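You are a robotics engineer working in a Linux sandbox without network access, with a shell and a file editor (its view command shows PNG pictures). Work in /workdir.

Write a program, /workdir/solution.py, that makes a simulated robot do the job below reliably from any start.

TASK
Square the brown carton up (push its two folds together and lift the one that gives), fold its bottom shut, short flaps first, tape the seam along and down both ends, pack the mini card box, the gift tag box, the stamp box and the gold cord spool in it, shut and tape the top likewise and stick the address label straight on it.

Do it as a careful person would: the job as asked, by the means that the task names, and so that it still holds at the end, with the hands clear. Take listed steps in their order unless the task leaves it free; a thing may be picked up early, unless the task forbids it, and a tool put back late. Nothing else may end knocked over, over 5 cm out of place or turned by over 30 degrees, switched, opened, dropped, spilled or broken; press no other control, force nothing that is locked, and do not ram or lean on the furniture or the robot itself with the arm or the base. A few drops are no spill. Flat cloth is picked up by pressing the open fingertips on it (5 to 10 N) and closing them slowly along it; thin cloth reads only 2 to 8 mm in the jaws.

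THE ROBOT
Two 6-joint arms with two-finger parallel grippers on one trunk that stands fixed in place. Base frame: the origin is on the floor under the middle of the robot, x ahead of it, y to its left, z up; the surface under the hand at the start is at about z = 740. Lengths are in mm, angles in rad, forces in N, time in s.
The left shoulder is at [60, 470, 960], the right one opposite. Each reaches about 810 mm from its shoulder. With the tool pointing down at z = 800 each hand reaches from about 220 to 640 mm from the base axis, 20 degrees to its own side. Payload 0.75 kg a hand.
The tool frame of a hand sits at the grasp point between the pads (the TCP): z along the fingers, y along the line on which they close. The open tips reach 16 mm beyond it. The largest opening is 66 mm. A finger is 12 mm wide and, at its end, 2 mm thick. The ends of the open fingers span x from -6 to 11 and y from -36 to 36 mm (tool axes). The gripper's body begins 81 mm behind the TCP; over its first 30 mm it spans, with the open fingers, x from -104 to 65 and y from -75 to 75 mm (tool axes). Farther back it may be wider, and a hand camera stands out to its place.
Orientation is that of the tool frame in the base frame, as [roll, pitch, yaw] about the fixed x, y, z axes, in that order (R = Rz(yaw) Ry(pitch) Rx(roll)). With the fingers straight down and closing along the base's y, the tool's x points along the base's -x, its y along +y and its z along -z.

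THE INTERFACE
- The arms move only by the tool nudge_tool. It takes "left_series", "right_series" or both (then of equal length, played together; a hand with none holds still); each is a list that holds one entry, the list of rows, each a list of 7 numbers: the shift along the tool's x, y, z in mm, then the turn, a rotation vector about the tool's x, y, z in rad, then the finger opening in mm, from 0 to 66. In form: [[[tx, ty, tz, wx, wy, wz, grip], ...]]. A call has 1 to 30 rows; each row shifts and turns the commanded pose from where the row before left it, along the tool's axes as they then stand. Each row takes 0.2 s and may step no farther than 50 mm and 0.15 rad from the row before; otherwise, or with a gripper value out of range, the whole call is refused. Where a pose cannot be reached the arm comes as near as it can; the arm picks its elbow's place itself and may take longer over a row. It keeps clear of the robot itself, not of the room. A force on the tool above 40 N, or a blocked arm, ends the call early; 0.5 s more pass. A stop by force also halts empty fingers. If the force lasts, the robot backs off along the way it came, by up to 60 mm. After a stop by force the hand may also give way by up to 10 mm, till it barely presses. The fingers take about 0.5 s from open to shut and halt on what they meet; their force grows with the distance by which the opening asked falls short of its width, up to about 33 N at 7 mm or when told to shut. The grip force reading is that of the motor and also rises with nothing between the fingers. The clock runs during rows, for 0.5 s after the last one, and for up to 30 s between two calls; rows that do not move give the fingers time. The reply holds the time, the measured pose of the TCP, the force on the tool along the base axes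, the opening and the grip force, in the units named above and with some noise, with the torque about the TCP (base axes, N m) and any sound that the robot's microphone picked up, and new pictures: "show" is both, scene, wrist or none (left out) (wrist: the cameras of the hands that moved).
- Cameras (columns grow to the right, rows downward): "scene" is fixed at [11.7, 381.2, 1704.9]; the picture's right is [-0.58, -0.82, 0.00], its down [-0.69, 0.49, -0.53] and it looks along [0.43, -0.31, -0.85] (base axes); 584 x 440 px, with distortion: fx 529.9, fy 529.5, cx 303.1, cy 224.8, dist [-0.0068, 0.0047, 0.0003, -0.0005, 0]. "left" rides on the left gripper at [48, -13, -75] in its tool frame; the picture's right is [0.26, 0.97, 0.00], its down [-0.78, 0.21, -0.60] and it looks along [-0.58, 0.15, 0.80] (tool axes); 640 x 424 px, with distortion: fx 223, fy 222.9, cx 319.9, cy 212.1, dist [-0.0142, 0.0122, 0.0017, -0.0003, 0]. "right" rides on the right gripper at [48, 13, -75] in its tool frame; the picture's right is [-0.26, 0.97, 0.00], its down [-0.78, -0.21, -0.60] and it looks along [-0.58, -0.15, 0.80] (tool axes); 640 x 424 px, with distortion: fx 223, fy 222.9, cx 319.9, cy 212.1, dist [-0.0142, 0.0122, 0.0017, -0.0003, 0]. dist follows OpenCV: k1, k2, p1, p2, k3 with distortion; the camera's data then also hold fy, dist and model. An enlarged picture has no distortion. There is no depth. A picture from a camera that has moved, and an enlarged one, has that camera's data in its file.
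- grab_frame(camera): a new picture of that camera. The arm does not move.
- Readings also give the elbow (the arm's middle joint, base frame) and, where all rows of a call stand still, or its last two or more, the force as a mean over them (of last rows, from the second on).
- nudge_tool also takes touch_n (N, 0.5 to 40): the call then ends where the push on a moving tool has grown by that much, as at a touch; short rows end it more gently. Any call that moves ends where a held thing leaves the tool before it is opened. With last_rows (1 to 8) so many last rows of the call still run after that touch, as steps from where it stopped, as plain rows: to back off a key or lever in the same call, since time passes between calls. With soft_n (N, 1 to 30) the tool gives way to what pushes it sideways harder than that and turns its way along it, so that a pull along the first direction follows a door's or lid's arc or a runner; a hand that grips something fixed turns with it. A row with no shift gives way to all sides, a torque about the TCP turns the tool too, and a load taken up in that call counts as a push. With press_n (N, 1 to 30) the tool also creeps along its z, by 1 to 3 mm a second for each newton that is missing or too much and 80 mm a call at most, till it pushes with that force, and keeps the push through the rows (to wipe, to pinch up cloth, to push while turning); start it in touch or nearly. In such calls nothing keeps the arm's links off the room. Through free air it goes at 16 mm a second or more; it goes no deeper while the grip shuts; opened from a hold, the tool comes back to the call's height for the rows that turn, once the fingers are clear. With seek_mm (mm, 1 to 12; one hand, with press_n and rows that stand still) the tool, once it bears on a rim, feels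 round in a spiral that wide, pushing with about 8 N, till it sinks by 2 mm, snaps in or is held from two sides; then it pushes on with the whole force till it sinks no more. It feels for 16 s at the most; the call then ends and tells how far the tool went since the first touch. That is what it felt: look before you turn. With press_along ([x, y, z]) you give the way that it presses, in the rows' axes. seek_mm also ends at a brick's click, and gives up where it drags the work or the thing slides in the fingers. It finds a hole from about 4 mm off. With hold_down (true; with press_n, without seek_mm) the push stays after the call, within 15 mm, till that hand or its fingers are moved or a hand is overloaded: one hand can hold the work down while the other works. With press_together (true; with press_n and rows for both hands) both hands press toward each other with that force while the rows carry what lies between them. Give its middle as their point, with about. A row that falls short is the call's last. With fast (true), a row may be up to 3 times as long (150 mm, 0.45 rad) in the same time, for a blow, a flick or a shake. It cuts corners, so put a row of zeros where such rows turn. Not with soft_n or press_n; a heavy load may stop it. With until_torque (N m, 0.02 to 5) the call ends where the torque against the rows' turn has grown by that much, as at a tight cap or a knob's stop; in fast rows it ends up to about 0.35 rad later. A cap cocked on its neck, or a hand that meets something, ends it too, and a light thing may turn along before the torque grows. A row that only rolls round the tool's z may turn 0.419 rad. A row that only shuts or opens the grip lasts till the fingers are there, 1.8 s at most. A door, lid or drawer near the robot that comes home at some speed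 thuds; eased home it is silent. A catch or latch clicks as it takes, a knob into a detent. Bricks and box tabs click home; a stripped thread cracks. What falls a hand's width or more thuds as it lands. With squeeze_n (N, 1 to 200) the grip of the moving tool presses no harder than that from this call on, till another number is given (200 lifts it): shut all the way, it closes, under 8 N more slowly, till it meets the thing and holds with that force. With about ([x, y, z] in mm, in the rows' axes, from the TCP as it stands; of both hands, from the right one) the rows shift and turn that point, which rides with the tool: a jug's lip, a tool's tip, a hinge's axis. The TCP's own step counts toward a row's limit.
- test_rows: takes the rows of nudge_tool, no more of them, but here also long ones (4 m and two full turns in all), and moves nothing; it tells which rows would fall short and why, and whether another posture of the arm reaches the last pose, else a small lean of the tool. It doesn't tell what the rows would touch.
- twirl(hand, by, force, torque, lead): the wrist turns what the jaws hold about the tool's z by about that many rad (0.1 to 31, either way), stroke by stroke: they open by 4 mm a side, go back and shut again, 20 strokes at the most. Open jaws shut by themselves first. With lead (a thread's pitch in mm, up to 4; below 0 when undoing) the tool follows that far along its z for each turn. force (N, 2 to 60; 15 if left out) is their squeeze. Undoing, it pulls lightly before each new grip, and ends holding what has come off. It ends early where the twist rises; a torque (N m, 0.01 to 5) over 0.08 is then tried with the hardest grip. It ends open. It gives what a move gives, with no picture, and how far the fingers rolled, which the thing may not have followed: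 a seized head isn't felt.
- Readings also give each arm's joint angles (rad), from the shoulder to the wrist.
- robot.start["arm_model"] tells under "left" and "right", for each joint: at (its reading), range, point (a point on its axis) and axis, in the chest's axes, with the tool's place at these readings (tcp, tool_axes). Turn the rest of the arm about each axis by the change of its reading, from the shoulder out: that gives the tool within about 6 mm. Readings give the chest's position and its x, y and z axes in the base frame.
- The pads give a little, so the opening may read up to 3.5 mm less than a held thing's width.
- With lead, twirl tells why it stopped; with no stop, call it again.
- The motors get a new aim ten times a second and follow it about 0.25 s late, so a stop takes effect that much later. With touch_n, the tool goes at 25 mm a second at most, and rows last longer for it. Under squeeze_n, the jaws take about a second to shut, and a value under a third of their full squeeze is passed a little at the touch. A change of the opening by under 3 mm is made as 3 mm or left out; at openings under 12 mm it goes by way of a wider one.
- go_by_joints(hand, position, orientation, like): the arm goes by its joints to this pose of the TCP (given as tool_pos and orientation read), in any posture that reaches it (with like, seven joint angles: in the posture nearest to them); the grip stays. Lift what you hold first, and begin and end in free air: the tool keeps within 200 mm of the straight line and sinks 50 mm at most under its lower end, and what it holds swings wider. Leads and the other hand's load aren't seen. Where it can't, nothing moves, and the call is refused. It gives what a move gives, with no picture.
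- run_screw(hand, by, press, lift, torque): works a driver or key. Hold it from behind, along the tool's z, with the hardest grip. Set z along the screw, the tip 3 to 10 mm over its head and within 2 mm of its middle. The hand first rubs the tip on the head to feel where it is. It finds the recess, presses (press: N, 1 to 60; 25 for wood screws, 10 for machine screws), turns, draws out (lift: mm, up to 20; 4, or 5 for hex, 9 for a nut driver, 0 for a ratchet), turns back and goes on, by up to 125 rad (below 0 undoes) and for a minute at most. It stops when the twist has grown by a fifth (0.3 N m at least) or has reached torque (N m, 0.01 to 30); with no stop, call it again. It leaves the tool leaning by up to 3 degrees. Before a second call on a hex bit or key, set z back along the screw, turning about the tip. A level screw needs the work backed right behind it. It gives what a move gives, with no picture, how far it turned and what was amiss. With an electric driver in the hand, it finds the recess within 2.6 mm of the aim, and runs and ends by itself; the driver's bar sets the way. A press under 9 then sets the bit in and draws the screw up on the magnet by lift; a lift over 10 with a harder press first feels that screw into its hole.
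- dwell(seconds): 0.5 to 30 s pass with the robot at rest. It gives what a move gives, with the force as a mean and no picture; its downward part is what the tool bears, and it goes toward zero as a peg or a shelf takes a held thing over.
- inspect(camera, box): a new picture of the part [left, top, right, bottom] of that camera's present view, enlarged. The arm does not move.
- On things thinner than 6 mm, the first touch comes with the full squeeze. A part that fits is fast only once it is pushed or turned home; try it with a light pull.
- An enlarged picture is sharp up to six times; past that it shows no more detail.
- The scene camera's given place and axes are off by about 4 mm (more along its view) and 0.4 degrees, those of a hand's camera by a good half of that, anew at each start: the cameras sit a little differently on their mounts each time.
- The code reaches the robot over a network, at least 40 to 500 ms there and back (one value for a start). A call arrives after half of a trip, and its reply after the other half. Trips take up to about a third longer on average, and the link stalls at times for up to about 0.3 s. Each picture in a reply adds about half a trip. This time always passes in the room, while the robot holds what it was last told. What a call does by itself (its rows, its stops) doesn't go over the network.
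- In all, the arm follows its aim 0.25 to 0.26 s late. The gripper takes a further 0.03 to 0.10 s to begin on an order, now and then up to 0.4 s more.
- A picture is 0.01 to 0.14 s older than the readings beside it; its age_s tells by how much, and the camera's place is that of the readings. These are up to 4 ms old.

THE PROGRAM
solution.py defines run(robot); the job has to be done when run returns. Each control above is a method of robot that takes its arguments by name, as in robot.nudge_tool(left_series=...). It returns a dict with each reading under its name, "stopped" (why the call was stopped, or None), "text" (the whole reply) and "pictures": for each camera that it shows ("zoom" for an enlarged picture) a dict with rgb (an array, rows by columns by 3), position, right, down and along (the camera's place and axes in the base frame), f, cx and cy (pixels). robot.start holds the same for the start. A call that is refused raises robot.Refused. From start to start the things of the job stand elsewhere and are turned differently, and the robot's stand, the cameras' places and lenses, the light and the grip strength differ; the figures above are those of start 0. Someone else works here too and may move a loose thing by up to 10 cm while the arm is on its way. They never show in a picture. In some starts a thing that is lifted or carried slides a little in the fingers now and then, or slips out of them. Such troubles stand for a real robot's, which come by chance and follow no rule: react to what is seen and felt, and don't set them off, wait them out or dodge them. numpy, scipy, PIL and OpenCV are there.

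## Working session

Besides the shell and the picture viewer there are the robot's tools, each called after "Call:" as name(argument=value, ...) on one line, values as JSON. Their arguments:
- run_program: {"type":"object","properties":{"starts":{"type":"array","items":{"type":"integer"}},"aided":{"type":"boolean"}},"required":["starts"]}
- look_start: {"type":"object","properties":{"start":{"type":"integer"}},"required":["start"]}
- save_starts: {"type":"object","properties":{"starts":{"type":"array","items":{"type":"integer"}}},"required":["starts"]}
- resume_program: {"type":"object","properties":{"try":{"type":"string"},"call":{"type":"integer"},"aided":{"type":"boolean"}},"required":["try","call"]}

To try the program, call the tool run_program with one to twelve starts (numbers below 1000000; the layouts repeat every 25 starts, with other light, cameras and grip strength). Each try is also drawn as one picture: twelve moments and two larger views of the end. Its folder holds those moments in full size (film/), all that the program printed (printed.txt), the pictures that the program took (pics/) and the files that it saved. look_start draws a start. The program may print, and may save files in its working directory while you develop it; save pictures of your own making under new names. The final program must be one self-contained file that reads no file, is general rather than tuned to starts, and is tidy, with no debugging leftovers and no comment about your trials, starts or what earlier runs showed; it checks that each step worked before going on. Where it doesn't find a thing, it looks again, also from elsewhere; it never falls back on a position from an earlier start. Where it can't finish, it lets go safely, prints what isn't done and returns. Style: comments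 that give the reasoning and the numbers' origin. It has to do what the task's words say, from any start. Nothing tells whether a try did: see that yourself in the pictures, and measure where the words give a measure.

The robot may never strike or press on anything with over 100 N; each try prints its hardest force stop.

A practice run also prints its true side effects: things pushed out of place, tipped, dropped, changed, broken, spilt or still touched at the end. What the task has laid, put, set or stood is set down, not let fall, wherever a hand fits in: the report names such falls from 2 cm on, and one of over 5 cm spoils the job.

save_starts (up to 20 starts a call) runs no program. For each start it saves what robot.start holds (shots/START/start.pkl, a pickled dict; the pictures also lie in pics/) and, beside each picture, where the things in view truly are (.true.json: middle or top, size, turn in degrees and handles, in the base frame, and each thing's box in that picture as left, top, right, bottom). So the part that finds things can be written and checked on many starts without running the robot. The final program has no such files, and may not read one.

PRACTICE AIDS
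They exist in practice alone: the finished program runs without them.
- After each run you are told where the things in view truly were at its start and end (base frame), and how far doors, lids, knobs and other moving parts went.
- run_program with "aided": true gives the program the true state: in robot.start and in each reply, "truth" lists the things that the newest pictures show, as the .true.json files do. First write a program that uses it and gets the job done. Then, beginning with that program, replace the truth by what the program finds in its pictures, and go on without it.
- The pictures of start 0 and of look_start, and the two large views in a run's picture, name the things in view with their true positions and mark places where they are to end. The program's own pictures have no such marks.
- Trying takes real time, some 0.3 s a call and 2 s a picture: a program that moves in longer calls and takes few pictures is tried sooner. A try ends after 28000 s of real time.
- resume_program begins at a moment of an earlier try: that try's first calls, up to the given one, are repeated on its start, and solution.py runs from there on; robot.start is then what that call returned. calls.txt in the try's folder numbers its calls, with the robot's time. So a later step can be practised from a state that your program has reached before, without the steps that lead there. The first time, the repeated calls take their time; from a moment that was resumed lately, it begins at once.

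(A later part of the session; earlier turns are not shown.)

```bash
cd /workdir; sed -n 420,840p src/h_job.py
```

```text
                                            for guess in (lying, hung))
            NOTE("unpin", down, up, share)
            if share < FOUND or up <= 1.2 * down:
                return
        raise Trouble("the carton clings to the left hand")

    # -- Turning the carton -------------------------------------------------

    def facing(self, pair, *cartons):
        """Which of the two walls of a pair each hand works on: the one that looks toward its shoulder."""
        toward = sum(c.wall(pair)[:3, 0] @ Y for c in cartons or [self.carton])
        return {"left": pair + 2 * (toward < 0), "right": pair + 2 * (toward >= 0)}

    def roll(self):
        """Lay the carton that stands with its shut end up on its far side, so that the open end looks toward the robot.

        Only the pads have friction, so each open hand straddles an edge and presses one pad's end on a wall, near the
        corner that is to rise. That makes a free pivot: the lifted carton tips by its own weight, till it hangs beyond
        the angle at which its lowest edge passes under the pivot. That edge is set down, and the carton rolled over it.
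        """
        rig, carton = self.rig, self.carton
        up, rising = -Z, -np.sign(carton.T[0, 1]) * Y
        corners = at(inv(carton.T), box_corners(carton.boxes()))
        edge = corners[np.argmin(corners @ (up + rising))]
        pivot = rising * (SHORT / 2 - 17) + up * 26
        hang = 64 * DEG
        axis, spin = np.cross(rising, up), wrap(2 * heading(carton.T[:3, 0]) - np.pi) / -2

        def lying(place):
            return [carton.but(T=pose([*place, 0], rz(spin) @ carton.T[:3, :3] @ rot(axis * np.pi / 2))).on_table()]

        last, = lying(self.spots((505, -10), lying)[0][1])
        landing = [last.but(T=last.T @ turn_about(edge, axis * (a - np.pi / 2)))
                   for a in np.linspace(hang - 6 * DEG, np.pi / 2, 4)]
        hanging = at(landing[0].T, pivot) - 0.3 * (at(last.T, pivot) - at(landing[0].T, pivot))
        cartons = [carton]
        for s in np.linspace(0, 1, 7)[1:]:
            R = rz(s * s * spin) @ carton.T[:3, :3] @ rot(axis * s * hang)
            way = (1 - s * s) * at(carton.T, pivot) + s * s * hanging
            cartons.append(carton.but(T=pose(way - R @ pivot, R)).on_table(14 * (s > 0.6)))
        cartons += landing
        walls, scenes = self.facing(0, *cartons), [self.scene(c) for c in cartons]
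        turns = [np.arctan2(c.T[2, :3] @ rising, c.T[2, :3] @ up) for c in cartons]

        def holding(hand, choice, off=0.0):
            round_, tilt, slant, side = choice
            poses = []
            for c, turn in zip(cartons, turns):
                n = c.wall(walls[hand])[:3, 0]
                point = at(c.T, pivot)
                point = point + n * (n @ (c.wall(walls[hand])[:3, 3] - point) + BOARD / 2 + off)
                free = c.T[:3,
                           :3] @ rot(-axis * (round_ * DEG + turn - np.clip(1.2 * (turn - 22 * DEG), 0, 50 * DEG))) @ up
                across = np.sin(tilt * DEG) * free - np.cos(tilt * DEG) * n
                z = rot(across * slant * DEG) @ (-np.cos(tilt * DEG) * free - np.sin(tilt * DEG) * n)
                poses.append(tip_pose(point + across * OPEN / 2, axes(z, y=side * across)))
            return poses

        options = [(((a - 25) / 60) ** 2 + (slant / 25) ** 2 + abs(tilt - 42) / 20, (a, tilt, slant, side))
                   for a in range(-15, 66, 10) for tilt in (42, 50) for slant in (-30, -15, 0, 15, 30)
                   for side in (1, -1)]
        choices = {h: self.pick(h, options, lambda c: holding(h, c, 3), scenes, "take hold of the carton", OPEN)
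                   for h in HANDS}
        rig.left.grip = rig.right.grip = OPEN
        self.approach(**{h: holding(h, c, 8)[0] for h, c in choices.items()})
        rig.settle(*HANDS, tries=1)
        paths = {h: [rig.arms[h].pressing(T, -7 * c.wall(walls[h])[:3, 0], [0, -choice[-1] * OPEN / 2, TIP])
                     for T, c in zip(holding(h, choice), cartons)] for h, choice in choices.items()}
        self.move(speed=30, rest=1, **{h: p[0] for h, p in paths.items()})
        self.move(speed=80, rest=1, **{h: p[1:] for h, p in paths.items()})
        self.carton = last
        away = {h: holding(h, c, 10)[-1] for h, c in choices.items()}
        self.move(speed=60, **{h: [T, T @ pose(-40 * Z)] for h, T in away.items()})
        self.see_carton()

    def steer(self, spots, states, walls):
        """Take the carton by the flap of one of these walls through states(place), with the hand and to the place that
        suit best."""
        rig, best, hand = self.rig, np.inf, None
        for rough, place in spots:
            for h, wall in product(HANDS, walls if rough + 1.5 < best else ()):
                way = states(place)
                cost, found = self.plan({h: self.pinch(wall, (0, 20, -20, 40, -40, 60, -60), way)}, way, [wall])
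                if found and rough + cost < best:
                    best, hand, paths, cartons = rough + cost, h, found, way
        if hand is None:
            raise Trouble("the hands have no room to take the carton by a flap")
        poses = paths[hand]
        rig.arms[hand].grip = 36
        self.approach(**{hand: poses[0]})
        rig.settle(hand, tries=1)
        rig.fingers(squeeze=18, rows=6, **{hand: 0})
        self.move(speed=90, rest=1, **{hand: poses[1:]})
        self.carton = cartons[-1]
        rig.fingers(**{hand: 36})
        self.withdraw(**{hand: 55})
        self.see_carton()

    def stand_up(self):
        """Raise the lying carton by its upper flap, so that this end comes on top. Its lowest edge would wedge on the
        table as it passes under the hand, so it is lifted clear by then."""
        carton = self.carton
        axis, spin = unit(np.cross(carton.T[:3, 2], Z)), wrap(2 * heading(carton.T[:3, 0]) - np.pi) / -2

        def raising(place):
            cartons = [carton.but(T=pose(carton.T[:3, 3] + s * np.r_[place - carton.T[:2, 3], 0], rz(s * spin) @ rot(
                axis * s * np.pi / 2) @ carton.T[:3, :3])) .on_table(np.interp(s, [0.2, 0.45], [0, CARRY]))
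                       for s in np.linspace(0, 1, 10)]
            return cartons + [cartons[-1].on_table(2)]

        self.steer(self.spots((420, carton.T[1, 3]), lambda place: raising(place)[3::3]), raising,
                   [1 if carton.T[2, 1] > 0 else 3])

    def swing(self, wanted, bearing, slack=1.0):
        """Turn and shift the standing carton by one of its long flaps, till its length lies along the bearing
        (degrees). With goods in it, it is too heavy for the flap and stays on the table."""
        T = self.carton.T
        spin, lift = wrap(2 * (bearing * DEG - heading(T[:3, 0]))) / 2, CARRY if len(self.goods) == len(GOODS) else 3

        def swinging(place):
            return [self.carton.but(T=pose(T[:3, 3] + s * np.r_[place - T[:2, 3], 0] + up * Z, rz(s * spin) @ T[
                :3, :3])) for s, up in zip([0, 0.02, 0.25, 0.5, 0.75, 1, 1], [0, lift, lift, lift, lift, lift, 2])]

        spots = self.spots(wanted, lambda place: swinging(place)[2::2])
        # A tube that the table's friction holds askew springs back when it is lifted.
        if np.linalg.norm(spots[0][1] - T[:2, 3]) > 18 * slack or abs(spin) > 6 * DEG * slack or abs(
                self.carton.skew - np.pi / 2) > 10 * DEG:
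            self.steer(spots, swinging, (1, 3))

    # -- Flaps --------------------------------------------------------------

    def pinch(self, wall, asides, cartons):
        """Options and path for holding a flap between the pads while the carton passes through these states."""
        def path(choice):
            aside, slant, side = choice
            return [c.flap(wall) @ pose([0, aside, FLAP - 10], axes(rx(slant * DEG) @ -Z, y=side * X)) for c in cartons]

        return [(((aside - asides[0]) / 50) ** 2 + (slant / 45) ** 2, (aside, slant, side))
                for aside in asides for slant in range(-50, 51, 10) for side in (1, -1)], path

    def push(self, wall, asides, cartons):
        """Options and path for keeping the shut fingertips on a flap while it goes through these states."""
        angles = np.array([c.folds[0, wall] for c in cartons]) / DEG
        inward, W = np.sign(angles[-1] - angles[0]), cartons[0].wall(wall)[:3, :3]

        def path(choice):
            R, rise, aside = choice
            return [tip_pose(at(c.flap(wall), [inward * (BOARD / 2 + 2 + 8 * (a == angles[0])), aside, PUSH_REACH]),
                             rot(-W[:, 1] * rise * DEG * (a - angles[0]) / (angles[-1] - angles[0])) @ R)
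                    for c, a in zip(cartons, angles)]

        # A finger's sides spread by 21 degrees, so it must lean more than that from the flap to touch with its tip.
        lean = -15 if inward < 0 else 38 - angles[0] / (2 if angles[0] < 0 else 3)
        return [(cost + abs(rise) / 100 + k / 3, (R, rise, aside))
                for cost, R in stances(W @ [-np.tan(lean * DEG), -asides[0] / 80, -1], 30, step=15)
                for rise in ((0, -20) if inward < 0 else (0, 20, 35)) for k, aside in enumerate(asides)], path

    def bear(self, wall, asides, cartons):
        """As push, for holding the carton fast through a flap that comes to lie on the goods."""
        def path(choice):
            R, aside = choice
            return [tip_pose(at(c.flap(wall), [BOARD / 2 + 8 * (c is cartons[0]), aside, 46]), R) for c in cartons]

        return [(cost + k / 3, (R, aside)) for cost, R in gripping(cartons[-1].flap(wall)[:3, 0])
                for k, aside in enumerate(asides)], path

    def plan(self, tasks, cartons, walls):
        """Cost and tool poses for the tasks (options and path) of one or both hands on the flaps of these walls."""
        arms, scenes = self.rig.arms, [self.scene(c, stubs=walls) for c in cartons[:1] + cartons]
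        whole = {h: (options, lambda choice, path=path: [path(choice)[0] @ pose(-55 * Z)] + path(choice))
                 for h, (options, path) in tasks.items()}
        if len(tasks) == 2:
            cost, choices = choose_both(arms, whole, scenes, 15.0)
        else:
            (hand, task), = whole.items()
            idle = arms[opposite(hand)]
            cost, choice = choose(arms[hand], *task, [scene.beside(arm_balls(idle, idle.q)) for scene in scenes], 15.0)
            choices = choice and {hand: choice}
        NOTE("plan", walls, cost, *(choices or {}).items())
        return cost, choices and {h: tasks[h][1](choice) for h, choice in choices.items()}

    def bend(self, *alternatives):
        """Bend flaps by the best of the alternatives, and return the hands' paths. An alternative has, for one or both
        hands, the method (pinch, bear or push), the wall, the angles (degrees) and the places along the flap.

        The carton slides more easily than a flap bends, so a hand that pinches or bears takes up the other one's push,
        and a hand whose flap lies shut holds the carton down through it.
        """
        rig, carton, plans = self.rig, self.carton, []
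        for moves in alternatives:
            walls = [wall for _, wall, _, _ in moves.values()]
            cartons = [carton.but(folds=dict(zip(walls, step)))
                       for step in np.transpose([angles for _, _, angles, _ in moves.values()]) * DEG]
            tasks = {h: method(wall, asides, cartons) for h, (method, wall, _, asides) in moves.items()}
            plans.append((*self.plan(tasks, cartons, walls), moves, cartons))
        _, paths, moves, cartons = min(plans, key=lambda plan: plan[0])
        if paths is None:
            raise Trouble("the hands have no room to fold the flaps")
        forces, pinchers = {}, [h for h in moves if moves[h][0] == self.pinch]
        for h, (_, wall, angles, _) in moves.items():
            forces[h] = np.array([0 * Z if a == angles[0] else -HOLD_DOWN * Z if a == angles[-1] > 90 else
                                  -flap_torque(wall, a - carton.folds[0, wall] / DEG) / PUSH_REACH * c.flap(wall)[:3, 0]
                                  for a, c in zip(angles, cartons)])
            rig.arms[h].grip = 36 if h in pinchers else 0
        for h in moves:
            if moves[h][0] != self.push:
                forces[h][:, :2] = -forces[opposite(h)][:, :2]
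        self.approach(**{h: p[0] for h, p in paths.items()})
        for h in pinchers:
            forces[h][:, 2] = -4
            rig.settle(h, tries=1)
            rig.fingers(squeeze=30, rows=6, **{h: 0})
        self.move(speed=28, rest=15,
                  **{h: [rig.arms[h].pressing(*pair) for pair in zip(p, forces[h])][1:] for h, p in paths.items()})
        self.carton = cartons[-1]
        return paths

    def let_go(self, paths, walls):
        """Let bent flaps spring back, which they do by about four tenths."""
        self.move(speed=70, **{h: [p[-3], shifted(p[-3] @ pose(-25 * Z), 45 * Z)] for h, p in paths.items()})
        self.carton = self.carton.but(folds={wall: SPRING_BACK * self.carton.folds[0, wall] for wall in walls})
        self.see_carton()

    def face_robot(self, slack):
        """Stand the carton across, where both hands reach over its flaps; to be packed, nearer to the goods."""
        self.swing((395, 50) if self.carton.taped[1] else (400, 0), -90, slack)

    def flare(self):
        """Bend the long flaps outward, out of the hand's way: the near one between the pads, the far one from
        inside."""
        self.face_robot(1)
        near = 3 if self.carton.T[0, 1] > 0 else 1
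        rest = self.carton.folds[0] / DEG
        pulled, pushed = np.linspace(rest[near], -48,
                                     5), np.r_[rest[4 - near] + 10, np.linspace(rest[4 - near], -48, 5)[1:]]
        paths = self.bend(*({a: (self.pinch, near, pulled, [0, 20, -20]),
                             b: (self.push, 4 - near, pushed, [0, 20, -20])} for a, b in (HANDS, HANDS[::-1])))
        self.move(speed=70, **{h: p[-3] for h, p in paths.items()})
        self.rig.fingers(**dict.fromkeys(HANDS, 20))
        self.let_go(paths, (1, 3))

    def plan_short(self, hand, held, first, second):
        """Cost, the holder's pose, the other hand's poses at these angles, and the lever of its second push."""
        carton, holder, wall = self.carton, opposite(hand), self.facing(0)[hand]
        W, corner = carton.wall(wall)[:3, :3], 1 if held == (wall + 1) % 4 else -1
        cost, hold = self.plan({holder: self.pinch(held, [corner * a for a in (70, 55, 40)], [carton])},
                               [carton], [held])
        if hold is None:
            return np.inf, None, None, None
        # The open tube gives way by 10 degrees, till the flap comes down between the long walls and squares it.
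        giving = carton.skew - corner * 10 * DEG * (carton.folds[1, 1] < 1)
        skews = np.r_[np.interp(first, [0, 15, 60, 100], [carton.skew, giving, giving, np.pi / 2]),
                      [np.pi / 2] * len(second)]
        cartons = [carton.sheared(skew, held).but(folds={wall: a * DEG}) for skew, a in zip(skews, first + second)]
        scenes = [self.scene(c, more=[box(c.flap(i), [-10, -LONG / 2, 30], [10, LONG / 2, FLAP + 8]) for i in (1, 3)],
                             other=(holder, hold[holder][0])) for c in cartons]

        def pushing(choice):
            lean, twist, aside, reach = choice
            poses = []
            for c, (y, z) in zip(cartons, [(64, 68)] * len(first) + [(aside, reach)] * len(second)):
                along = W @ [-np.tan(np.interp(c.folds[0, wall] / DEG, [0, 149], [32, 0]) * DEG),
                             corner * np.tan(lean * DEG), -1]
                poses.append(tip_pose(at(c.flap(wall), [BOARD / 2 + 2, corner * y, z]),
                                      axes(along, y=rz(twist * DEG) @ W[:, 0])))
            return poses

        options = [(abs(lean - 15) / 30 + (50 - aside) / 30 + (58 - reach) / 12, (lean, twist + half, aside, reach))
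                   for lean in range(5, 31, 5) for twist in range(-45, 46, 15) for half in (0, 180)
                   for aside in (50, 42, 34) for reach in (58, 52, 46)]
        more, choice = choose(self.rig.arms[hand], options, pushing, scenes, 0.0)
        more -= 5 * W[:, 0] @ carton.wall(held)[:3, 0]      # at a narrow corner the flap would jam on the held one
        NOTE("short", hand, held, cost, more, choice)
        return (cost + more, hold[holder][0], pushing(choice), choice[-1]) if choice else (np.inf, None, None, None)

    def fold_short(self, hand, deep):
        """Crease a short flap. The carton slides or shears more easily than a flap bends, so the other hand holds a
        long flap, and the first push is slow and near their common corner. A deep second one, nearer to the fold, where
        the hand has room, takes the flap on down into the carton, so that it stays level when let go."""
        self.face_robot(2.2)
        rig, carton = self.rig, self.carton
        holder, wall = opposite(hand), self.facing(0)[hand]
        rest = carton.folds[0, wall] / DEG
        first, second = [-14, 15, 35, 60, 80, 100], [42, 65, 90, 110, 125, 138, 151] if deep else [42]
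        _, hold, poses, reach = min((self.plan_short(hand, held, first, second) for held in (1, 3)),
                                    key=lambda plan: plan[0])
        if poses is None:
            raise Trouble("the hands have no room to fold a short flap")
        rig.arms[holder].grip, rig.arms[hand].grip = 36, 0
        self.approach(**{holder: hold, hand: poses[0]})
        rig.settle(*HANDS, tries=1)
        rig.fingers(squeeze=20, rows=6, **{holder: 0})
        # The fold's torque (N mm) on its first and on its second bending, over the fingertips' lever.
        needed = np.r_[np.interp(first - rest, [0, 15, 135], [0, 250, 500]) / 68,
                       np.interp(second, [max(55, rest), 110, 149], [0, 430, 530]) / reach]
        forces = [-force * carton.flap(wall, a * DEG)[:3, 0] for a, force in zip(first + second, needed)]
        pushes = [rig.arms[hand].pressing(T, force) for T, force in zip(poses, forces)]
        holds = [rig.arms[holder].pressing(hold, -force * [1, 1, 0]) for force in forces]
        self.move(speed=10, **{hand: pushes[1:4], holder: holds[1:4]})
        self.move(speed=30, rest=5, **{hand: pushes[4:6], holder: holds[4:6]})
        self.move(speed=80, **{hand: [poses[4], poses[3], poses[2], poses[6]], holder: hold})
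        if deep:
            self.move(speed=45, rest=25, **{hand: pushes[7:], holder: holds[7:]})
            self.move(speed=80, **{hand: [poses[-3], poses[-5], poses[-6]], holder: hold})
        self.carton = carton.but(folds={wall: SPRING_BACK * max(first + second) * DEG})
        self.withdraw(**{hand: 80})
        rig.fingers(**{holder: 36})
        self.withdraw(**{holder: 55})
        self.see_carton()

    def crease_long(self):
        """Fold both long flaps down and let them go. First the seam is turned so that the right hand can tape it."""
        self.swing(*TAPING_PLACE)
        rig, walls, S, packed = self.rig, self.facing(1), self.seam_frame(), self.carton.taped[1]

        def folding(hand, wait=0, asides=(0, -20, 20)):
            first = min(CREASED, self.carton.folds[0, walls[hand]] / DEG) - 8
            return self.push, walls[hand], [first] * (1 + wait) + [a for a in (-12, 8, 25, 45, 65, 80, 91)
                                                                   if a > first + 10], asides

        if packed:
            # The flap over the pile could not be creased, so the left hand holds it till the first long flap lies on
            # it. The right hand pushes close to it, or the carton would swing round the left one.
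            wall = 0 if self.carton.wall(0)[:3, 0] @ S[:3, 0] < 0 else 2
            closing, first = folding("right", 2, (-40, -25, -10)), self.carton.folds[0, wall] / DEG - 8
            holding = self.bear, wall, [first,
                                        (first + ON_GOODS) / 2] + [ON_GOODS] * (len(closing[2]) - 2), (-32, -26, -38)
        else:
            # A push under the flared flap would lift the light carton and tilt it about the pinched flap's fold.
            # Bending that flap inward first presses the carton down against this.
            closing, first = folding("right", 1), self.carton.folds[0, walls["left"]] / DEG
            holding = self.pinch, walls["left"], [first] + [max(first, min(a + 28, 8))
                                                            for a in closing[2][1:]], (0, -20, 20)
        paths = self.bend({"left": holding, "right": closing})
        if packed:
            self.carton = self.carton.but(folds={wall: np.pi / 2})
        else:
            rig.fingers(left=24)
        self.move(left=rig.left.now @ pose(-15 * Z), speed=80)
        self.withdraw(left=80)
        self.let_go(paths | self.bend({"left": folding("left")}), (1, 3))

    def hold_shut(self):
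        """Press both creased long flaps down with the left hand, a fingertip on each, clear of where the tape
        begins."""
        rig, left, S = self.rig, self.rig.left, self.seam_frame()
        R = min((axes(S[:3, :3] @ [np.sin(40 * DEG), 0, -np.cos(40 * DEG)], y=s * S[:3, 1]) for s in (1, -1)),
                key=lambda R: abs(left.solve(pose(S[:3, 3], R))[5]))
        rest = min(CREASED, self.carton.folds[0, [1, 3]].min() / DEG)
        reach = 60.0    # from the folds; the jaws close as these spots near each other, so that the pads need not slide
        for angle in (rest - 12, rest + 8, (rest + 98) / 2, 90):
            T = tip_pose(at(S, [-40, 0, reach * np.cos(angle * DEG)]), R)
            left.grip = min(OPEN, SHORT + BOARD - 2 * reach * np.sin(angle * DEG))
            if angle < rest:
                self.travel(rest=1, left=shifted(T, 40 * Z))
                self.confirm()
                self.move(left=T, speed=80, rest=1)
                rig.settle("left")
            else:
                self.move(left=left.pressing(T, -2 * flap_torque(1, angle - rest) / reach * Z - 5 * (angle == 90) * Z),
                          speed=40, rest=1)
        shut = dict.fromkeys(range(4), np.pi / 2)
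        carton, _, share = fit_carton(self.sights(CAMERAS, self.carton.outline()), self.carton.but(folds=shut),
                                      self.screens("carton"))
        NOTE("shut", at(inv(S) @ left.now, TIP * Z), share)
        if share < FOUND or left.now[2, 3] > T[2, 3] + 9:
            raise Trouble("the long flaps do not shut")
        self.carton = self.last_seen = carton.but(folds=shut)


class Packing(Folding):
    """The steps in which a hand brings something to the carton: the tape, the goods and the label."""

    # -- Taking up and putting back -----------------------------------------

    def grasp(self, arm, name, grip, poses, squeeze):
        """Grip a thing at the first of these tool poses, which lead on up from its place."""
        rig = self.rig
        for T, speed in ((poses[0] @ pose(-30 * Z), 150), (poses[0], 60)):
            self.move(speed=speed, rest=1, **{arm.name: T})
            rig.settle(arm.name)
        self.held, self.grip = Held(arm, name, [T @ inv(grip) for T in poses], arm.grip), grip
        del self.things[name]
        rig.fingers(squeeze=squeeze, rows=6, **{arm.name: 0})
        self.feel()

    def feel(self):
        if self.held.arm.width < EMPTY:
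            raise Trouble("the %s is not in the hand" % self.held.name)

    def carry(self, balls):
        self.held.arm.carried = np.c_[at(inv(self.grip), balls[:, :3]), balls[:, 3:]]

    def forget_held(self):
        """Till the next look, the thing is taken to lie in its old place."""
        arm, name, *_ = self.held
        self.held = arm.load = arm.carried = None
        if name in self.places:
            self.things[name] = placed(self.places[name], THINGS[name].bulk)

    def put_back(self):
        """Set the held thing down in its place, by the way that it came."""
        arm, _, way, opening = self.held
        poses = [F @ self.grip for F in way]
        self.travel(**{arm.name: poses[-1]})
        self.move(speed=80, spin=0.4, **{arm.name: poses[-2]})
        arm.load = arm.load and (GUN_ON_NOSE, arm.load[1])
        self.move(speed=80, spin=0.4, rest=1, **{arm.name: poses[-3::-1]})
        self.forget_held()
        self.rig.fingers(**{arm.name: opening})
        self.withdraw(**{arm.name: 90})

    # -- Tape ---------------------------------------------------------------

    def plan_gun(self):
        """The grip, and tool poses from the lying gun to the gun upright in the air; it is tipped up over its nose."""
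        G = self.places["tape gun"]
        nose = at(G, [5, -8, -GUN_HEIGHT])

        def raising(choice, shares=(0.33, 0.65)):
            tilt, lean, elevation, veer = choice
```

```bash
cd /workdir; sed -n 840,1300p src/h_job.py
```

```text
            tilt, lean, elevation, veer = choice
            upright = rotvec(gun_pose(Z, elevation, rz(veer * DEG) @ -G[:3, 0])[:3, :3] @ G[:3, :3].T)
            poses = [turn_about(nose, upright * s) @ G @ gun_grip(tilt) for s in (*shares, 1)]
            return [G @ turn_about([0, 31, -10],
                                   lean * DEG * X) @ gun_grip(tilt)] + poses[:-1] + [shifted(poses[-1], [-20, 0, 110])]

        options = [(abs(tilt) / 15 + lean / 5 + abs(elevation - 45) / 40 + abs(veer + 15) / 50,
                    (tilt, lean, elevation, veer)) for tilt in (0, -5, -10) for lean in range(2, 15)
                   for elevation in (45, 60) for veer in (0, -15, -30)]
        choice = self.pick("right", options, raising, self.scene(without=["tape gun"]), "take up the tape gun", 22.0)
        return gun_grip(choice[0]), raising(choice, np.linspace(0.02 * choice[1], 0.65, 10))

    def bend_wrist(self, flipped):
        """High above the table, let the right wrist go over to its other posture."""
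        arm = self.rig.right
        if arm.flipped != flipped:
            T = pose([400, -380, 1080], axes([0.2, 0.5, -0.8], y=Y if flipped else -Y))
            self.travel(right=T)
            q = arm.chain.inverse(T @ pose(R=rz(np.pi)), flip=flipped)
            self.ran(any(self.rig.jump("right", q) and np.abs(arm.q - q).max() < 0.15 for _ in range(3)))

    def take_gun(self):
        """Take the gun up by its handle. Only with the wrist bent backward can the arm take it round the carton."""
        arm = self.rig.right
        arm.grip = 44
        self.bend_wrist(True)
        self.travel(rest=2, right=self.plan_gun()[1][0] @ pose(-90 * Z))
        self.places["tape gun"] = self.unmoved("tape gun", self.sights(["right"], self.corners("tape gun")))
        grip, poses = self.plan_gun()
        self.travel(right=poses[0] @ pose(-90 * Z))
        self.grasp(arm, "tape gun", grip, poses, 200)       # the full squeeze
        middle = at(inv(grip), GUN_MIDDLE)
        arm.load = (GUN_ON_NOSE, middle)
        self.move(right=poses[1:-1], speed=80, spin=0.4, rest=1)
        arm.load = (GUN_MASS, middle)
        self.carry(gun_balls())
        self.move(right=poses[-1], speed=80, spin=0.4, rest=1)
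        self.feel()

    def see_held_gun(self):
        """Measure how the gun sits in the hand, and where the carton has been pushed to."""
        arm, gun = self.rig.right, THINGS["tape gun"]
        self.feel()

        def slipped(x):
            return arm.now @ inv(self.grip) @ moved(pose(GUN_HELD), x) @ pose(-GUN_HELD)

        bulk = placed(arm.now @ inv(self.grip), gun.bulk)
        sights = self.sights(CAMERAS, box_corners(bulk[:5]))
        x, _, share = fit(sights, lambda x: placed(slipped(x), gun.solids), [8, 3, 4, 1.5, 4, 4], self.carton.boxes())
        NOTE("held gun", share, np.round(x, 1))
        if share < FOUND:
            raise Trouble("the tape gun has slipped in the hand")
        self.grip, carton = inv(slipped(x)) @ arm.now, self.carton
        screens = placed(slipped(x), gun.bulk) + self.screens("carton")
        x, _, share = fit(sights, lambda x: carton.but(T=moved(carton.T, x)).boxes(), [6, 6, 0.5, 0.1, 0.1, 2],
                          screens, 12.0)
        if share > SURE:
            self.carton = carton.but(T=moved(carton.T, x))

    def seam_frame(self):
        """Frame on the middle of the shut end, with x along the seam and away from the robot."""
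        T = self.carton.T
        return pose(T[:3, 3] + (WALL_HALF[1] + BOARD) * Z, axes(Z, x=T[:3, 0] * np.sign(T[0, 0])))

    def gun_aim(self, along, up, elevation, push_along=0.0, push_up=0.0):
        """The aim that has the roller's middle at this place of the seam frame, pushing with this force."""
        S = self.seam_frame()
        G = gun_pose(at(S, [along, 0, up]), elevation, -S[:3, 0])
        force = S[:3, :3] @ [push_along, 0, push_up]
        # Beyond 0.4 N m the handle prises the jaws apart, and the gun turns in them by 25 degrees for each N m.
        held = at(G, GUN_HELD)
        torque = G[:3, 2] @ (np.cross(G[:3, 3] - held, -force) + np.cross(at(G, GUN_MIDDLE) - held, -4.4 * Z)) / 1000
        T = G @ turn_about(GUN_HELD, -np.sign(torque) * max(0.0, abs(torque) - 0.4) * 25 * DEG * Z) @ self.grip
        return self.rig.right.pressing(T, force, at(inv(T), G[:3, 3]))

    def tape(self):
        """Tape the seam in one strip: up the far wall, along the top toward the robot, and down the near wall.

        The tape takes only where the roller presses within 12 mm of the seam, and is then heard to rip off its roll.
        Every push shifts the gun a little in the jaws, so it is measured anew before each stretch. The roller goes
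        round the edges in the air, where it cannot hook behind them. A stop on the way is given as gun_aim takes it;
        the tape takes from 3 N on, and the handle's elevations are those that keep the roll clear of the carton.
        """
        rig, left = self.rig, self.rig.left
        wall = LONG / 2 + BOARD + ROLLER

        def go(*stops, speed=40):
            self.move(right=[self.gun_aim(*stop) for stop in stops], speed=speed, rest=1)

        def measure(*stops):
            go(*stops)
            self.see_held_gun()

        def aim(*stops):
            go(*stops, speed=70)
            rig.settle("right")

        def lay(*stops, speed=40, fresh=False):
            rig.heard = ""
            for stop in stops:
                go(stop, speed=speed)
                roller = (inv(self.seam_frame()) @ rig.right.now @ inv(self.grip))[:3, 3]
                NOTE("lay", stop[:2], np.round(roller))
                if abs(roller[0] - stop[0]) > 45 and stop[1] > 0:
                    raise Trouble("the tape gun's roller is caught")
            if "rip" not in rig.heard or "snap" in rig.heard and not fresh:
                raise Trouble("the tape did not run off in one piece")

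        self.travel(right=self.gun_aim(160, 40, 102))
        measure((150, 25, 104))
        measure((145, -20, 108))
        aim((137, -42, 108))
        lay((wall, -42, 108, -4), (wall, -42, 108, -5.8), (wall, -5, 108, -5.8), fresh=True)
        measure((wall, 2, 105, -2.5), (124, 12, 102, -1.5), (118, 22, 102, -0.5), (106, 26, 100))
        aim((98, 19, 100))
        lay((96, ROLLER, 100, 0, -3), (88, ROLLER, 99, 0, -7), (20, ROLLER, 95, 0, -8))
        # The tape holds the flaps now, so the left hand can make way and hold the carton from the side.
        aside = self.seam_frame()[:3, :3] @ [-10, 70, 30]
        self.move(left=[left.now @ pose(-15 * Z), shifted(left.now @ pose(-30 * Z), aside)], speed=80, rest=1)
        measure((20, 20, 90))
        left.grip, S = 0, self.seam_frame()
        R = self.pick("left", stances(S[:3, :3] @ [0, -1, -1], 20), lambda R: [tip_pose(at(S, [30, 55, 2]), R)],
                      self.scene(without=["carton"], other=("right", None)), "hold the carton")
        hold = tip_pose(at(S, [30, 55, 2]), R)
        self.move(left=[hold @ pose(-50 * Z), shifted(hold, 10 * Z), left.pressing(hold, -14 * Z)], speed=100, rest=1)
        aim((26, 19, 90))
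        lay((26, ROLLER, 90, 0, -8), (-40, ROLLER, 80, 0, -8), (-110, ROLLER, 50, 0, -7), speed=60)
        measure((-122, ROLLER, 45, 0, -5), (-145, 10, 35), (-145, -10, 30))
        aim((-136, -25, 30))
        lay((-wall, -25, 30, 3), (-wall, -25, 30, 5.5), (-wall, -43, 30, 5.5))
        # Raising the handle brings the blade onto the tape.
        for elevation in (44, 48, 52, 56, 60, 64):
            go((-wall - (elevation - 44) / 5, -43, elevation, 5))
            if "snap" in rig.heard:
                break
        go((-170, -43, 50), (-170, 60, 60), speed=80)
        # With the push gone, the jaws square the handle again.
        self.grip = pose(self.grip[:3, 3], axes(self.grip[:3, 2] * [1, 0, 1], y=-Y))
        self.move(left=[hold, hold @ pose(-60 * Z)], speed=60)

    def seal(self):
        """Hold the long flaps shut, tape them, put the gun back, and look at the tape."""
        if self.carton.folds[0, [1, 3]].max() < 70 * DEG:
            self.swing(*TAPING_PLACE, slack=2.5)
        self.locate("right", ["tape gun"])
        self.hold_shut()
        self.take_gun()
        self.tape()
        self.put_back()
        self.bend_wrist(False)
        self.carton = self.carton.but(taped=True)
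        try:
            sights = self.see_carton(right=(-58, 30, 310))     # low and near, so as to see the far wall
            gaps = tape_gaps(sights, self.carton, self.screens("carton"))
        finally:
            self.carton = self.last_seen = self.carton.but(taped=False)
        # Glare can hide the three places on a wall; after two strips that were heard to take, that calls for no third.
        top = self.carton.taped[1]
        self.strips[top] += 1
        if gaps > (1 if self.strips[top] == 1 else 3):
            raise Trouble("the tape does not cover the seam and both ends")
        self.carton = self.carton.but(taped=True)
        self.carton = self.last_seen = self.carton if top else self.carton.upended()

    # -- Goods --------------------------------------------------------------

    def pack(self, name):
        """Set one of the goods down in its corner of the carton."""
        self.face_robot(2.2)
        self.locate("left", [name])
        rig, arm, carton = self.rig, self.rig.left, self.carton
        size, (along, aside, height) = np.array(GOODS[name][0], float), GOODS[name][1]
        near = np.sign(carton.T[:3, 0] @ (arm.chain.shoulder - carton.T[:3, 3]))
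        slot = carton.T @ pose([near * along, aside, BOARD - WALL_HALF[0] + height], rz(np.pi * (near * along < 0)))
        outward = np.sign(near * along * aside)

        def carrying(choice):
            spin, offset, lean, tilt = choice
            grip = tip_pose([offset, 0, size[2] - 15], axes(ry(-lean * DEG) @ -Z, x=X))
            take = self.places[name] @ pose(R=rz(spin * DEG)) @ grip
            # The hand's rail is nearly as wide as the carton, so the hand leans till the rail is in the middle.
            put = slot @ turn_about([0, -outward * size[1] / 2, 0], outward * tilt * DEG * X) @ grip
            return [take, take @ pose(-60 * Z)] + [shifted(put, up * Z) for up in (190 - height, 120, 80, 40, 0)]

        spins = range(0, 360, 30) if size[0] == size[1] else (0, 180)
        options = [(abs(offset) / 25 + lean / 60 + abs(tilt - 14) / 10, (spin, offset, lean, tilt)) for spin in spins
                   for offset in ((0,) if size[0] == size[1] else (-14, 0, 14)) for lean in (0, 8, 16, 24)
                   for tilt in (10, 14, 18, 22)]
        width = min(OPEN, size[1] + 14)
        scene = self.scene(without=[name, "tray"])
        choice = self.pick("left", options, carrying, scene, "pack the " + name, width, steady=False)
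        self.travel(rest=2, left=carrying(choice)[1])
        self.places[name] = self.unmoved(name, self.sights(["left"], self.corners(name), 15))
        take, _, above, *_, put = carrying(choice)
        way = [shifted(take, up * Z) for up in (0, 25, 70)]
        self.grasp(arm, name, inv(self.places[name]) @ take, way, 10)       # gently: the boxes are of thin card
        self.move(left=way[-1], speed=100)
        self.carry(good_balls(size))
        self.travel(left=above)
        rig.settle("left")
        self.confirm()
        self.move(left=shifted(put, 25 * Z), speed=110, rest=1)
        rig.settle("left", tries=1)
        self.feel()
        self.move(left=put, speed=50, rest=1)
        rig.fingers(left=width)
        held, self.held, arm.carried = self.held, None, None
        self.goods.remove(name)
        self.move(left=[shifted(put, 30 * Z), above], speed=120, rest=2)
        if find(self.sights(HANDS, carton.outline()), THINGS[name], slot, carton.boxes(), 40) is None:
            # It was felt in the hand deep in the carton, so it has either come up again or slid off its place.
            rig.fingers(left=0, squeeze=10, rows=6)
            if arm.width > EMPTY:
                self.held, self.goods = held, [name] + self.goods
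                raise Trouble("the %s clings to the hand" % name)
            print("The %s was let go inside the carton, but is not seen in its corner." % name)

    # -- Label --------------------------------------------------------------

    def take_label(self):
        """Pinch the label by the end that sticks out of the feeder, and peel it off upward."""
        self.locate("right", ["label feeder"])
        rig, right, S, label = self.rig, self.rig.right, self.seam_frame(), self.places["label feeder"]
        way = [label @ pose(d) for d in ([0, 0, 0], [12, 0, 50], [15, 0, 140])]

        def taking(pitch, slant, side):
            # Where the feeder stands close to the robot, the fingers come at a wide slant and slip over the label's
            # side edge.
            before = [-25, -slant / 4, 0] if abs(slant) < 50 else [-2, -54 * np.sign(slant), 0]
            return [pinching(F, pitch, slant, side) for F in [label @ pose(before)] + way]

        options = [((pitch / 35) ** 2 + lay / 30 + abs(slant - 45) / 40, (pitch, lay, sense * slant, side))
                   for pitch in (15, 22, 30, 38, 46) for lay in (30, 38, 46) for slant in (15, 30, 45, 52, 60, 66, 72)
                   for sense in (1, -1) for side in (1, -1)]
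        choice = self.pick("right", options, lambda c: taking(c[0], *c[2:]) + laying(S, *c[1:]), self.scene(),
                           "take the label", 12.0, steady=False)
        pitch, self.label_plan = choice[0], choice[1:]
        right.grip = 12 + 2 * PINCH[0] * np.sin(pitch * DEG)
        before, take, *lifted = taking(pitch, *choice[2:])
        self.travel(right=shifted(before, 45 * Z))
        self.move(right=before, speed=60, rest=1)
        rig.settle("right")
        seen = self.unmoved("label feeder", self.sights(("right", "scene"), self.corners("label feeder"), 25))
        # Each of the two looks errs by some 4 mm, so the hand goes by their mean.
        self.move(right=shifted(take, (seen[:3, 3] - label[:3, 3]) / 2), speed=30, rest=1)
        rig.fingers(right=0, squeeze=15, rows=6)
        self.grip = pinching(HERE, 0, *choice[2:])
        self.held = Held(right, "label", [T @ inv(self.grip) for T in [take] + lifted], 12)
        # The robot may take the jerk of peeling for a slip and stop; label_error looks whether the label is still held.
        if not rig.move(right=lifted, speed=50, rest=1):
            self.move(right=lifted[-1], speed=50, rest=1)
        self.carry(np.array([[x, y, -x / 4, 12, 8] for x in (60, 105) for y in (-30, 30)]))

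    def dab(self, arm, poses):
        """Wiping would drag the carton along, so the fingertips press spot after spot."""
        self.move(speed=70, **{arm.name: [P for T in poses for P in (
            shifted(T, 7 * Z), arm.pressing(T, -6 * Z), arm.pressing(T, -8 * Z), shifted(T, 7 * Z))]})

    def label_error(self):
        """The shift and turn along the table that make up for how the label is seen to hang in the hand."""
        right = self.rig.right
        F, droop = right.aim @ inv(self.grip) @ pose(PINCH), DROOP * np.cos(self.label_plan[0] * DEG)

        def hanging(x):
            return hanging_label(F @ moved(HERE, x), droop + x[6] * DEG)

        edges, wanted = hanging(np.zeros(7))
        sights = self.sights(("left", "scene"), box_corners(edges), 25)
        x, _, share = max((fit(sights, lambda x: hanging(x)[0], wider * np.array([6, 6, 2, 2, 2, 5, 6]), [], 10.0)
                           for wider in (1, 2, 3)), key=lambda found: found[1])
        NOTE("held label", share, np.round(x, 1))
        if share < FOUND:
            self.forget_held()
            raise Trouble("the label is not in the hand")
        end = hanging(x)[1]
        return pose(wanted[:3, 3], rz(heading(wanted[:3, 1]) - heading(end[:3, 1]))) @ pose(-end[:3, 3])

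    def lay_label(self):
        """Lay the label on, free end first; the left hand presses that end down while the right one lets go."""
        rig, left, right, S = self.rig, self.rig.left, self.rig.right, self.seam_frame()
        L, poses = label_place(S, self.label_plan[1]), laying(S, *self.label_plan)
        self.look_from(left=self.vantage("left", at(L, [57, 0, 50]), 120, 50, 330))
        self.travel(right=shifted(poses[0], 20 * Z))
        self.move(right=poses[0], speed=50, rest=2)
        rig.settle("right")
        self.confirm()
        error = self.label_error()
        over, *down = [error @ T for T in poses]
        self.move(right=[over] + down, speed=25, rest=1)
        spots = [(104, 0), (104, 24), (104, -24), (80, 0)]
        self.label_laid = True
        self.forget_held()
        R = self.pick("left", stances(-Z, 40), lambda R: dabbing(L, R, spots),
                      self.scene(without=["carton"], other=("right", None)), "press the label")
        *first, hold = dabbing(L, R, spots)
        left.grip = 0
        self.travel(left=shifted(first[0], 40 * Z))
        self.dab(left, first)
        self.move(left=[shifted(hold, 7 * Z), left.pressing(hold, -7 * Z)], speed=70, rest=1)
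        rig.fingers(right=8)
        self.move(right=[shifted(down[-1], L[:3, :3] @ d) for d in ([-25, 0, 2], [-45, 0, 15])], speed=30, rest=1)
        self.move(right=right.aim @ pose(-40 * Z), left=shifted(hold, 60 * Z))

    def see_label(self):
        """The label's frame on the carton."""
        sights, S = self.see_carton(), self.seam_frame()
        L = find(sights, THINGS["label"], label_place(S, 1), [], 80)
        if L is None:
            raise Trouble("the label is not on the carton")
        NOTE("label at", at(inv(S) @ L, LABEL[0] / 2 * X), wrap(2 * heading((inv(S) @ L)[:3, 0])) / 2 / DEG)
        return pose([*L[:2, 3], S[2, 3]], rz(heading(L[:3, 0])))

    def press_label(self):
        """Press the label on in four rows of spots, two at a time."""
        L, spots = self.see_label(), [(x, 0) for x in np.linspace(107, 7, 8)]
        options = [((lean / 30) ** 2, axes(-Z, y=side * L[:3, 1]) @ ry(lean * DEG)) for lean in range(-40, 41, 10)
                   for side in (1, -1)]
        (_, R), arm = min(((choose(arm, options, lambda R: dabbing(L, R, spots[::7]), self.scene(without=["carton"]),
                                   56.0), arm) for arm in self.rig.arms.values()), key=lambda plan: plan[0][0])
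        if R is None:
            raise Trouble("the hands have no room to press the label on")
        arm.grip = 18
        self.travel(**{arm.name: shifted(dabbing(L, R, spots)[0], 30 * Z)})
        self.dab(arm, dabbing(L, R, spots))
        self.rig.fingers(**{arm.name: 56})
        self.dab(arm, dabbing(L, R, spots[::-1]))
        self.move(**{arm.name: shifted(arm.aim, 40 * Z)})
        askew = wrap(2 * (heading(self.see_label()[:3, 0]) - heading(self.carton.T[:3, 0]))) / 2
        print("The carton is packed, taped and labelled; the label is %.1f degrees off the seam." % abs(askew / DEG))
        self.done = True


class Job(Packing):
    """The order of the steps, and what to do when one goes wrong."""

    def back_off(self):
        """Take the load off the hands, let go of the carton and draw back from it."""
        rig, scene = self.rig, self.scene()
        if self.held and self.held.name != "label" and self.held.arm.width < EMPTY:
            self.forget_held()
        for arm in rig.arms.values():
            if not (self.held and self.held.arm is arm):
                arm.grip = min(OPEN, arm.width + 14)
        rig.move(speed=60, rest=3, **{h: arm.now for h, arm in rig.arms.items()})
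        for h, arm in reversed(rig.arms.items()):
            T, away, up = arm.aim, -70 * arm.aim[:3, 2], 40 * Z
            if arm.load:
                away, up = 25 * unit(((T @ inv(self.grip))[:3, 3] - self.carton.T[:3, 3]) * [1, 1, 0]), 90 * Z
            elif scene.distance(T[:3, 3]) > 90:
                continue
            rig.move(speed=80, **{h: [shifted(T, within_reach(arm, T, shift)) for shift in (away, away + up)]})

    def recover(self, keep=None):
        """After trouble: get clear, see how the carton stands now, and put back what a hand holds, unless it is to keep
        it."""
        self.back_off()
        if self.last_seen:
            self.seek_carton()
            if self.held and self.held.name != keep:
                self.put_back()
            self.bend_wrist(False)
            self.see_carton()

    def next_step(self):
        """What the carton, as last seen, needs next: a method and its arguments."""
        if self.last_seen is None:
            return self.survey,
        if self.carton.T[2, 2] < -0.7 and not any(self.carton.taped):
            self.carton = self.carton.upended()     # both ends of the open tube are alike
        carton = self.carton
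        folds, upright, (shut, bottom_shut) = carton.folds[0] / DEG, carton.T[2, 2], carton.taped
        if shut:
            return self.press_label if self.label_laid else self.lay_label if self.held else self.take_label,
        if upright < -0.7 and bottom_shut:
            return self.roll,
        if upright < 0.7:
            return self.stand_up if bottom_shut or carton.skew > 78 * DEG else self.square_up,
        if folds[[1, 3]].min() > 35:
            return self.seal,
        # Long flaps wedge fast on short ones that stand 5 degrees above level; the one over the goods is held down
        # instead.
        short = [(h, wanted > 45) for h, wanted in (("right", 86), ("left", 45 if bottom_shut else 86))
                 if folds[self.facing(0)[h]] < wanted]
        if not short or folds[[1, 3]].max() > 35:
            return self.crease_long,
        if folds[[1, 3]].max() > -12:
            return self.flare,
        if bottom_shut and self.goods:
            return self.pack, self.goods[0]
        return self.fold_short, *short[0]

    def undone(self):
        taped = self.last_seen.taped if self.last_seen else (False, False)
        parts = [("square the carton up", self.last_seen and abs(self.last_seen.skew / DEG - 90) < 12), (
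            "fold and tape the bottom", taped[1]), *(("pack the " + name, name not in self.goods) for name in GOODS),
                 ("shut and tape the top", taped[0]), ("stick the label on", self.done)]
        return [what for what, done in parts if not done]

    def attempt(self, action, *arguments):
        """Tells whether the action ran through. A ValueError comes from a fit to pictures that show next to nothing."""
        try:
            action(*arguments)
        except (Trouble, ValueError) as trouble:
            print("Trouble: %s." % trouble)
            NOTE(traceback.format_exc() if isinstance(trouble, ValueError) else [f.name for f in traceback.extract_tb(trouble.__traceback__) if f.name != "g"][1:])
            return False
        return True

    def work(self):
        """Every step ends with a look, and the next is chosen by what was seen, so a step that failed is taken
        again."""
        tries = Counter()
        while not self.done:
            step = self.next_step()
            stage = step, self.last_seen and self.last_seen.taped
            tries[stage] += 1
            if tries[stage] > TRIES or not (self.attempt(*step)
                                            or any(self.attempt(self.recover, "label") for _ in range(3))):
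                self.attempt(self.recover)
                print("Not done: %s." % ", ".join(self.undone()))
                return
```

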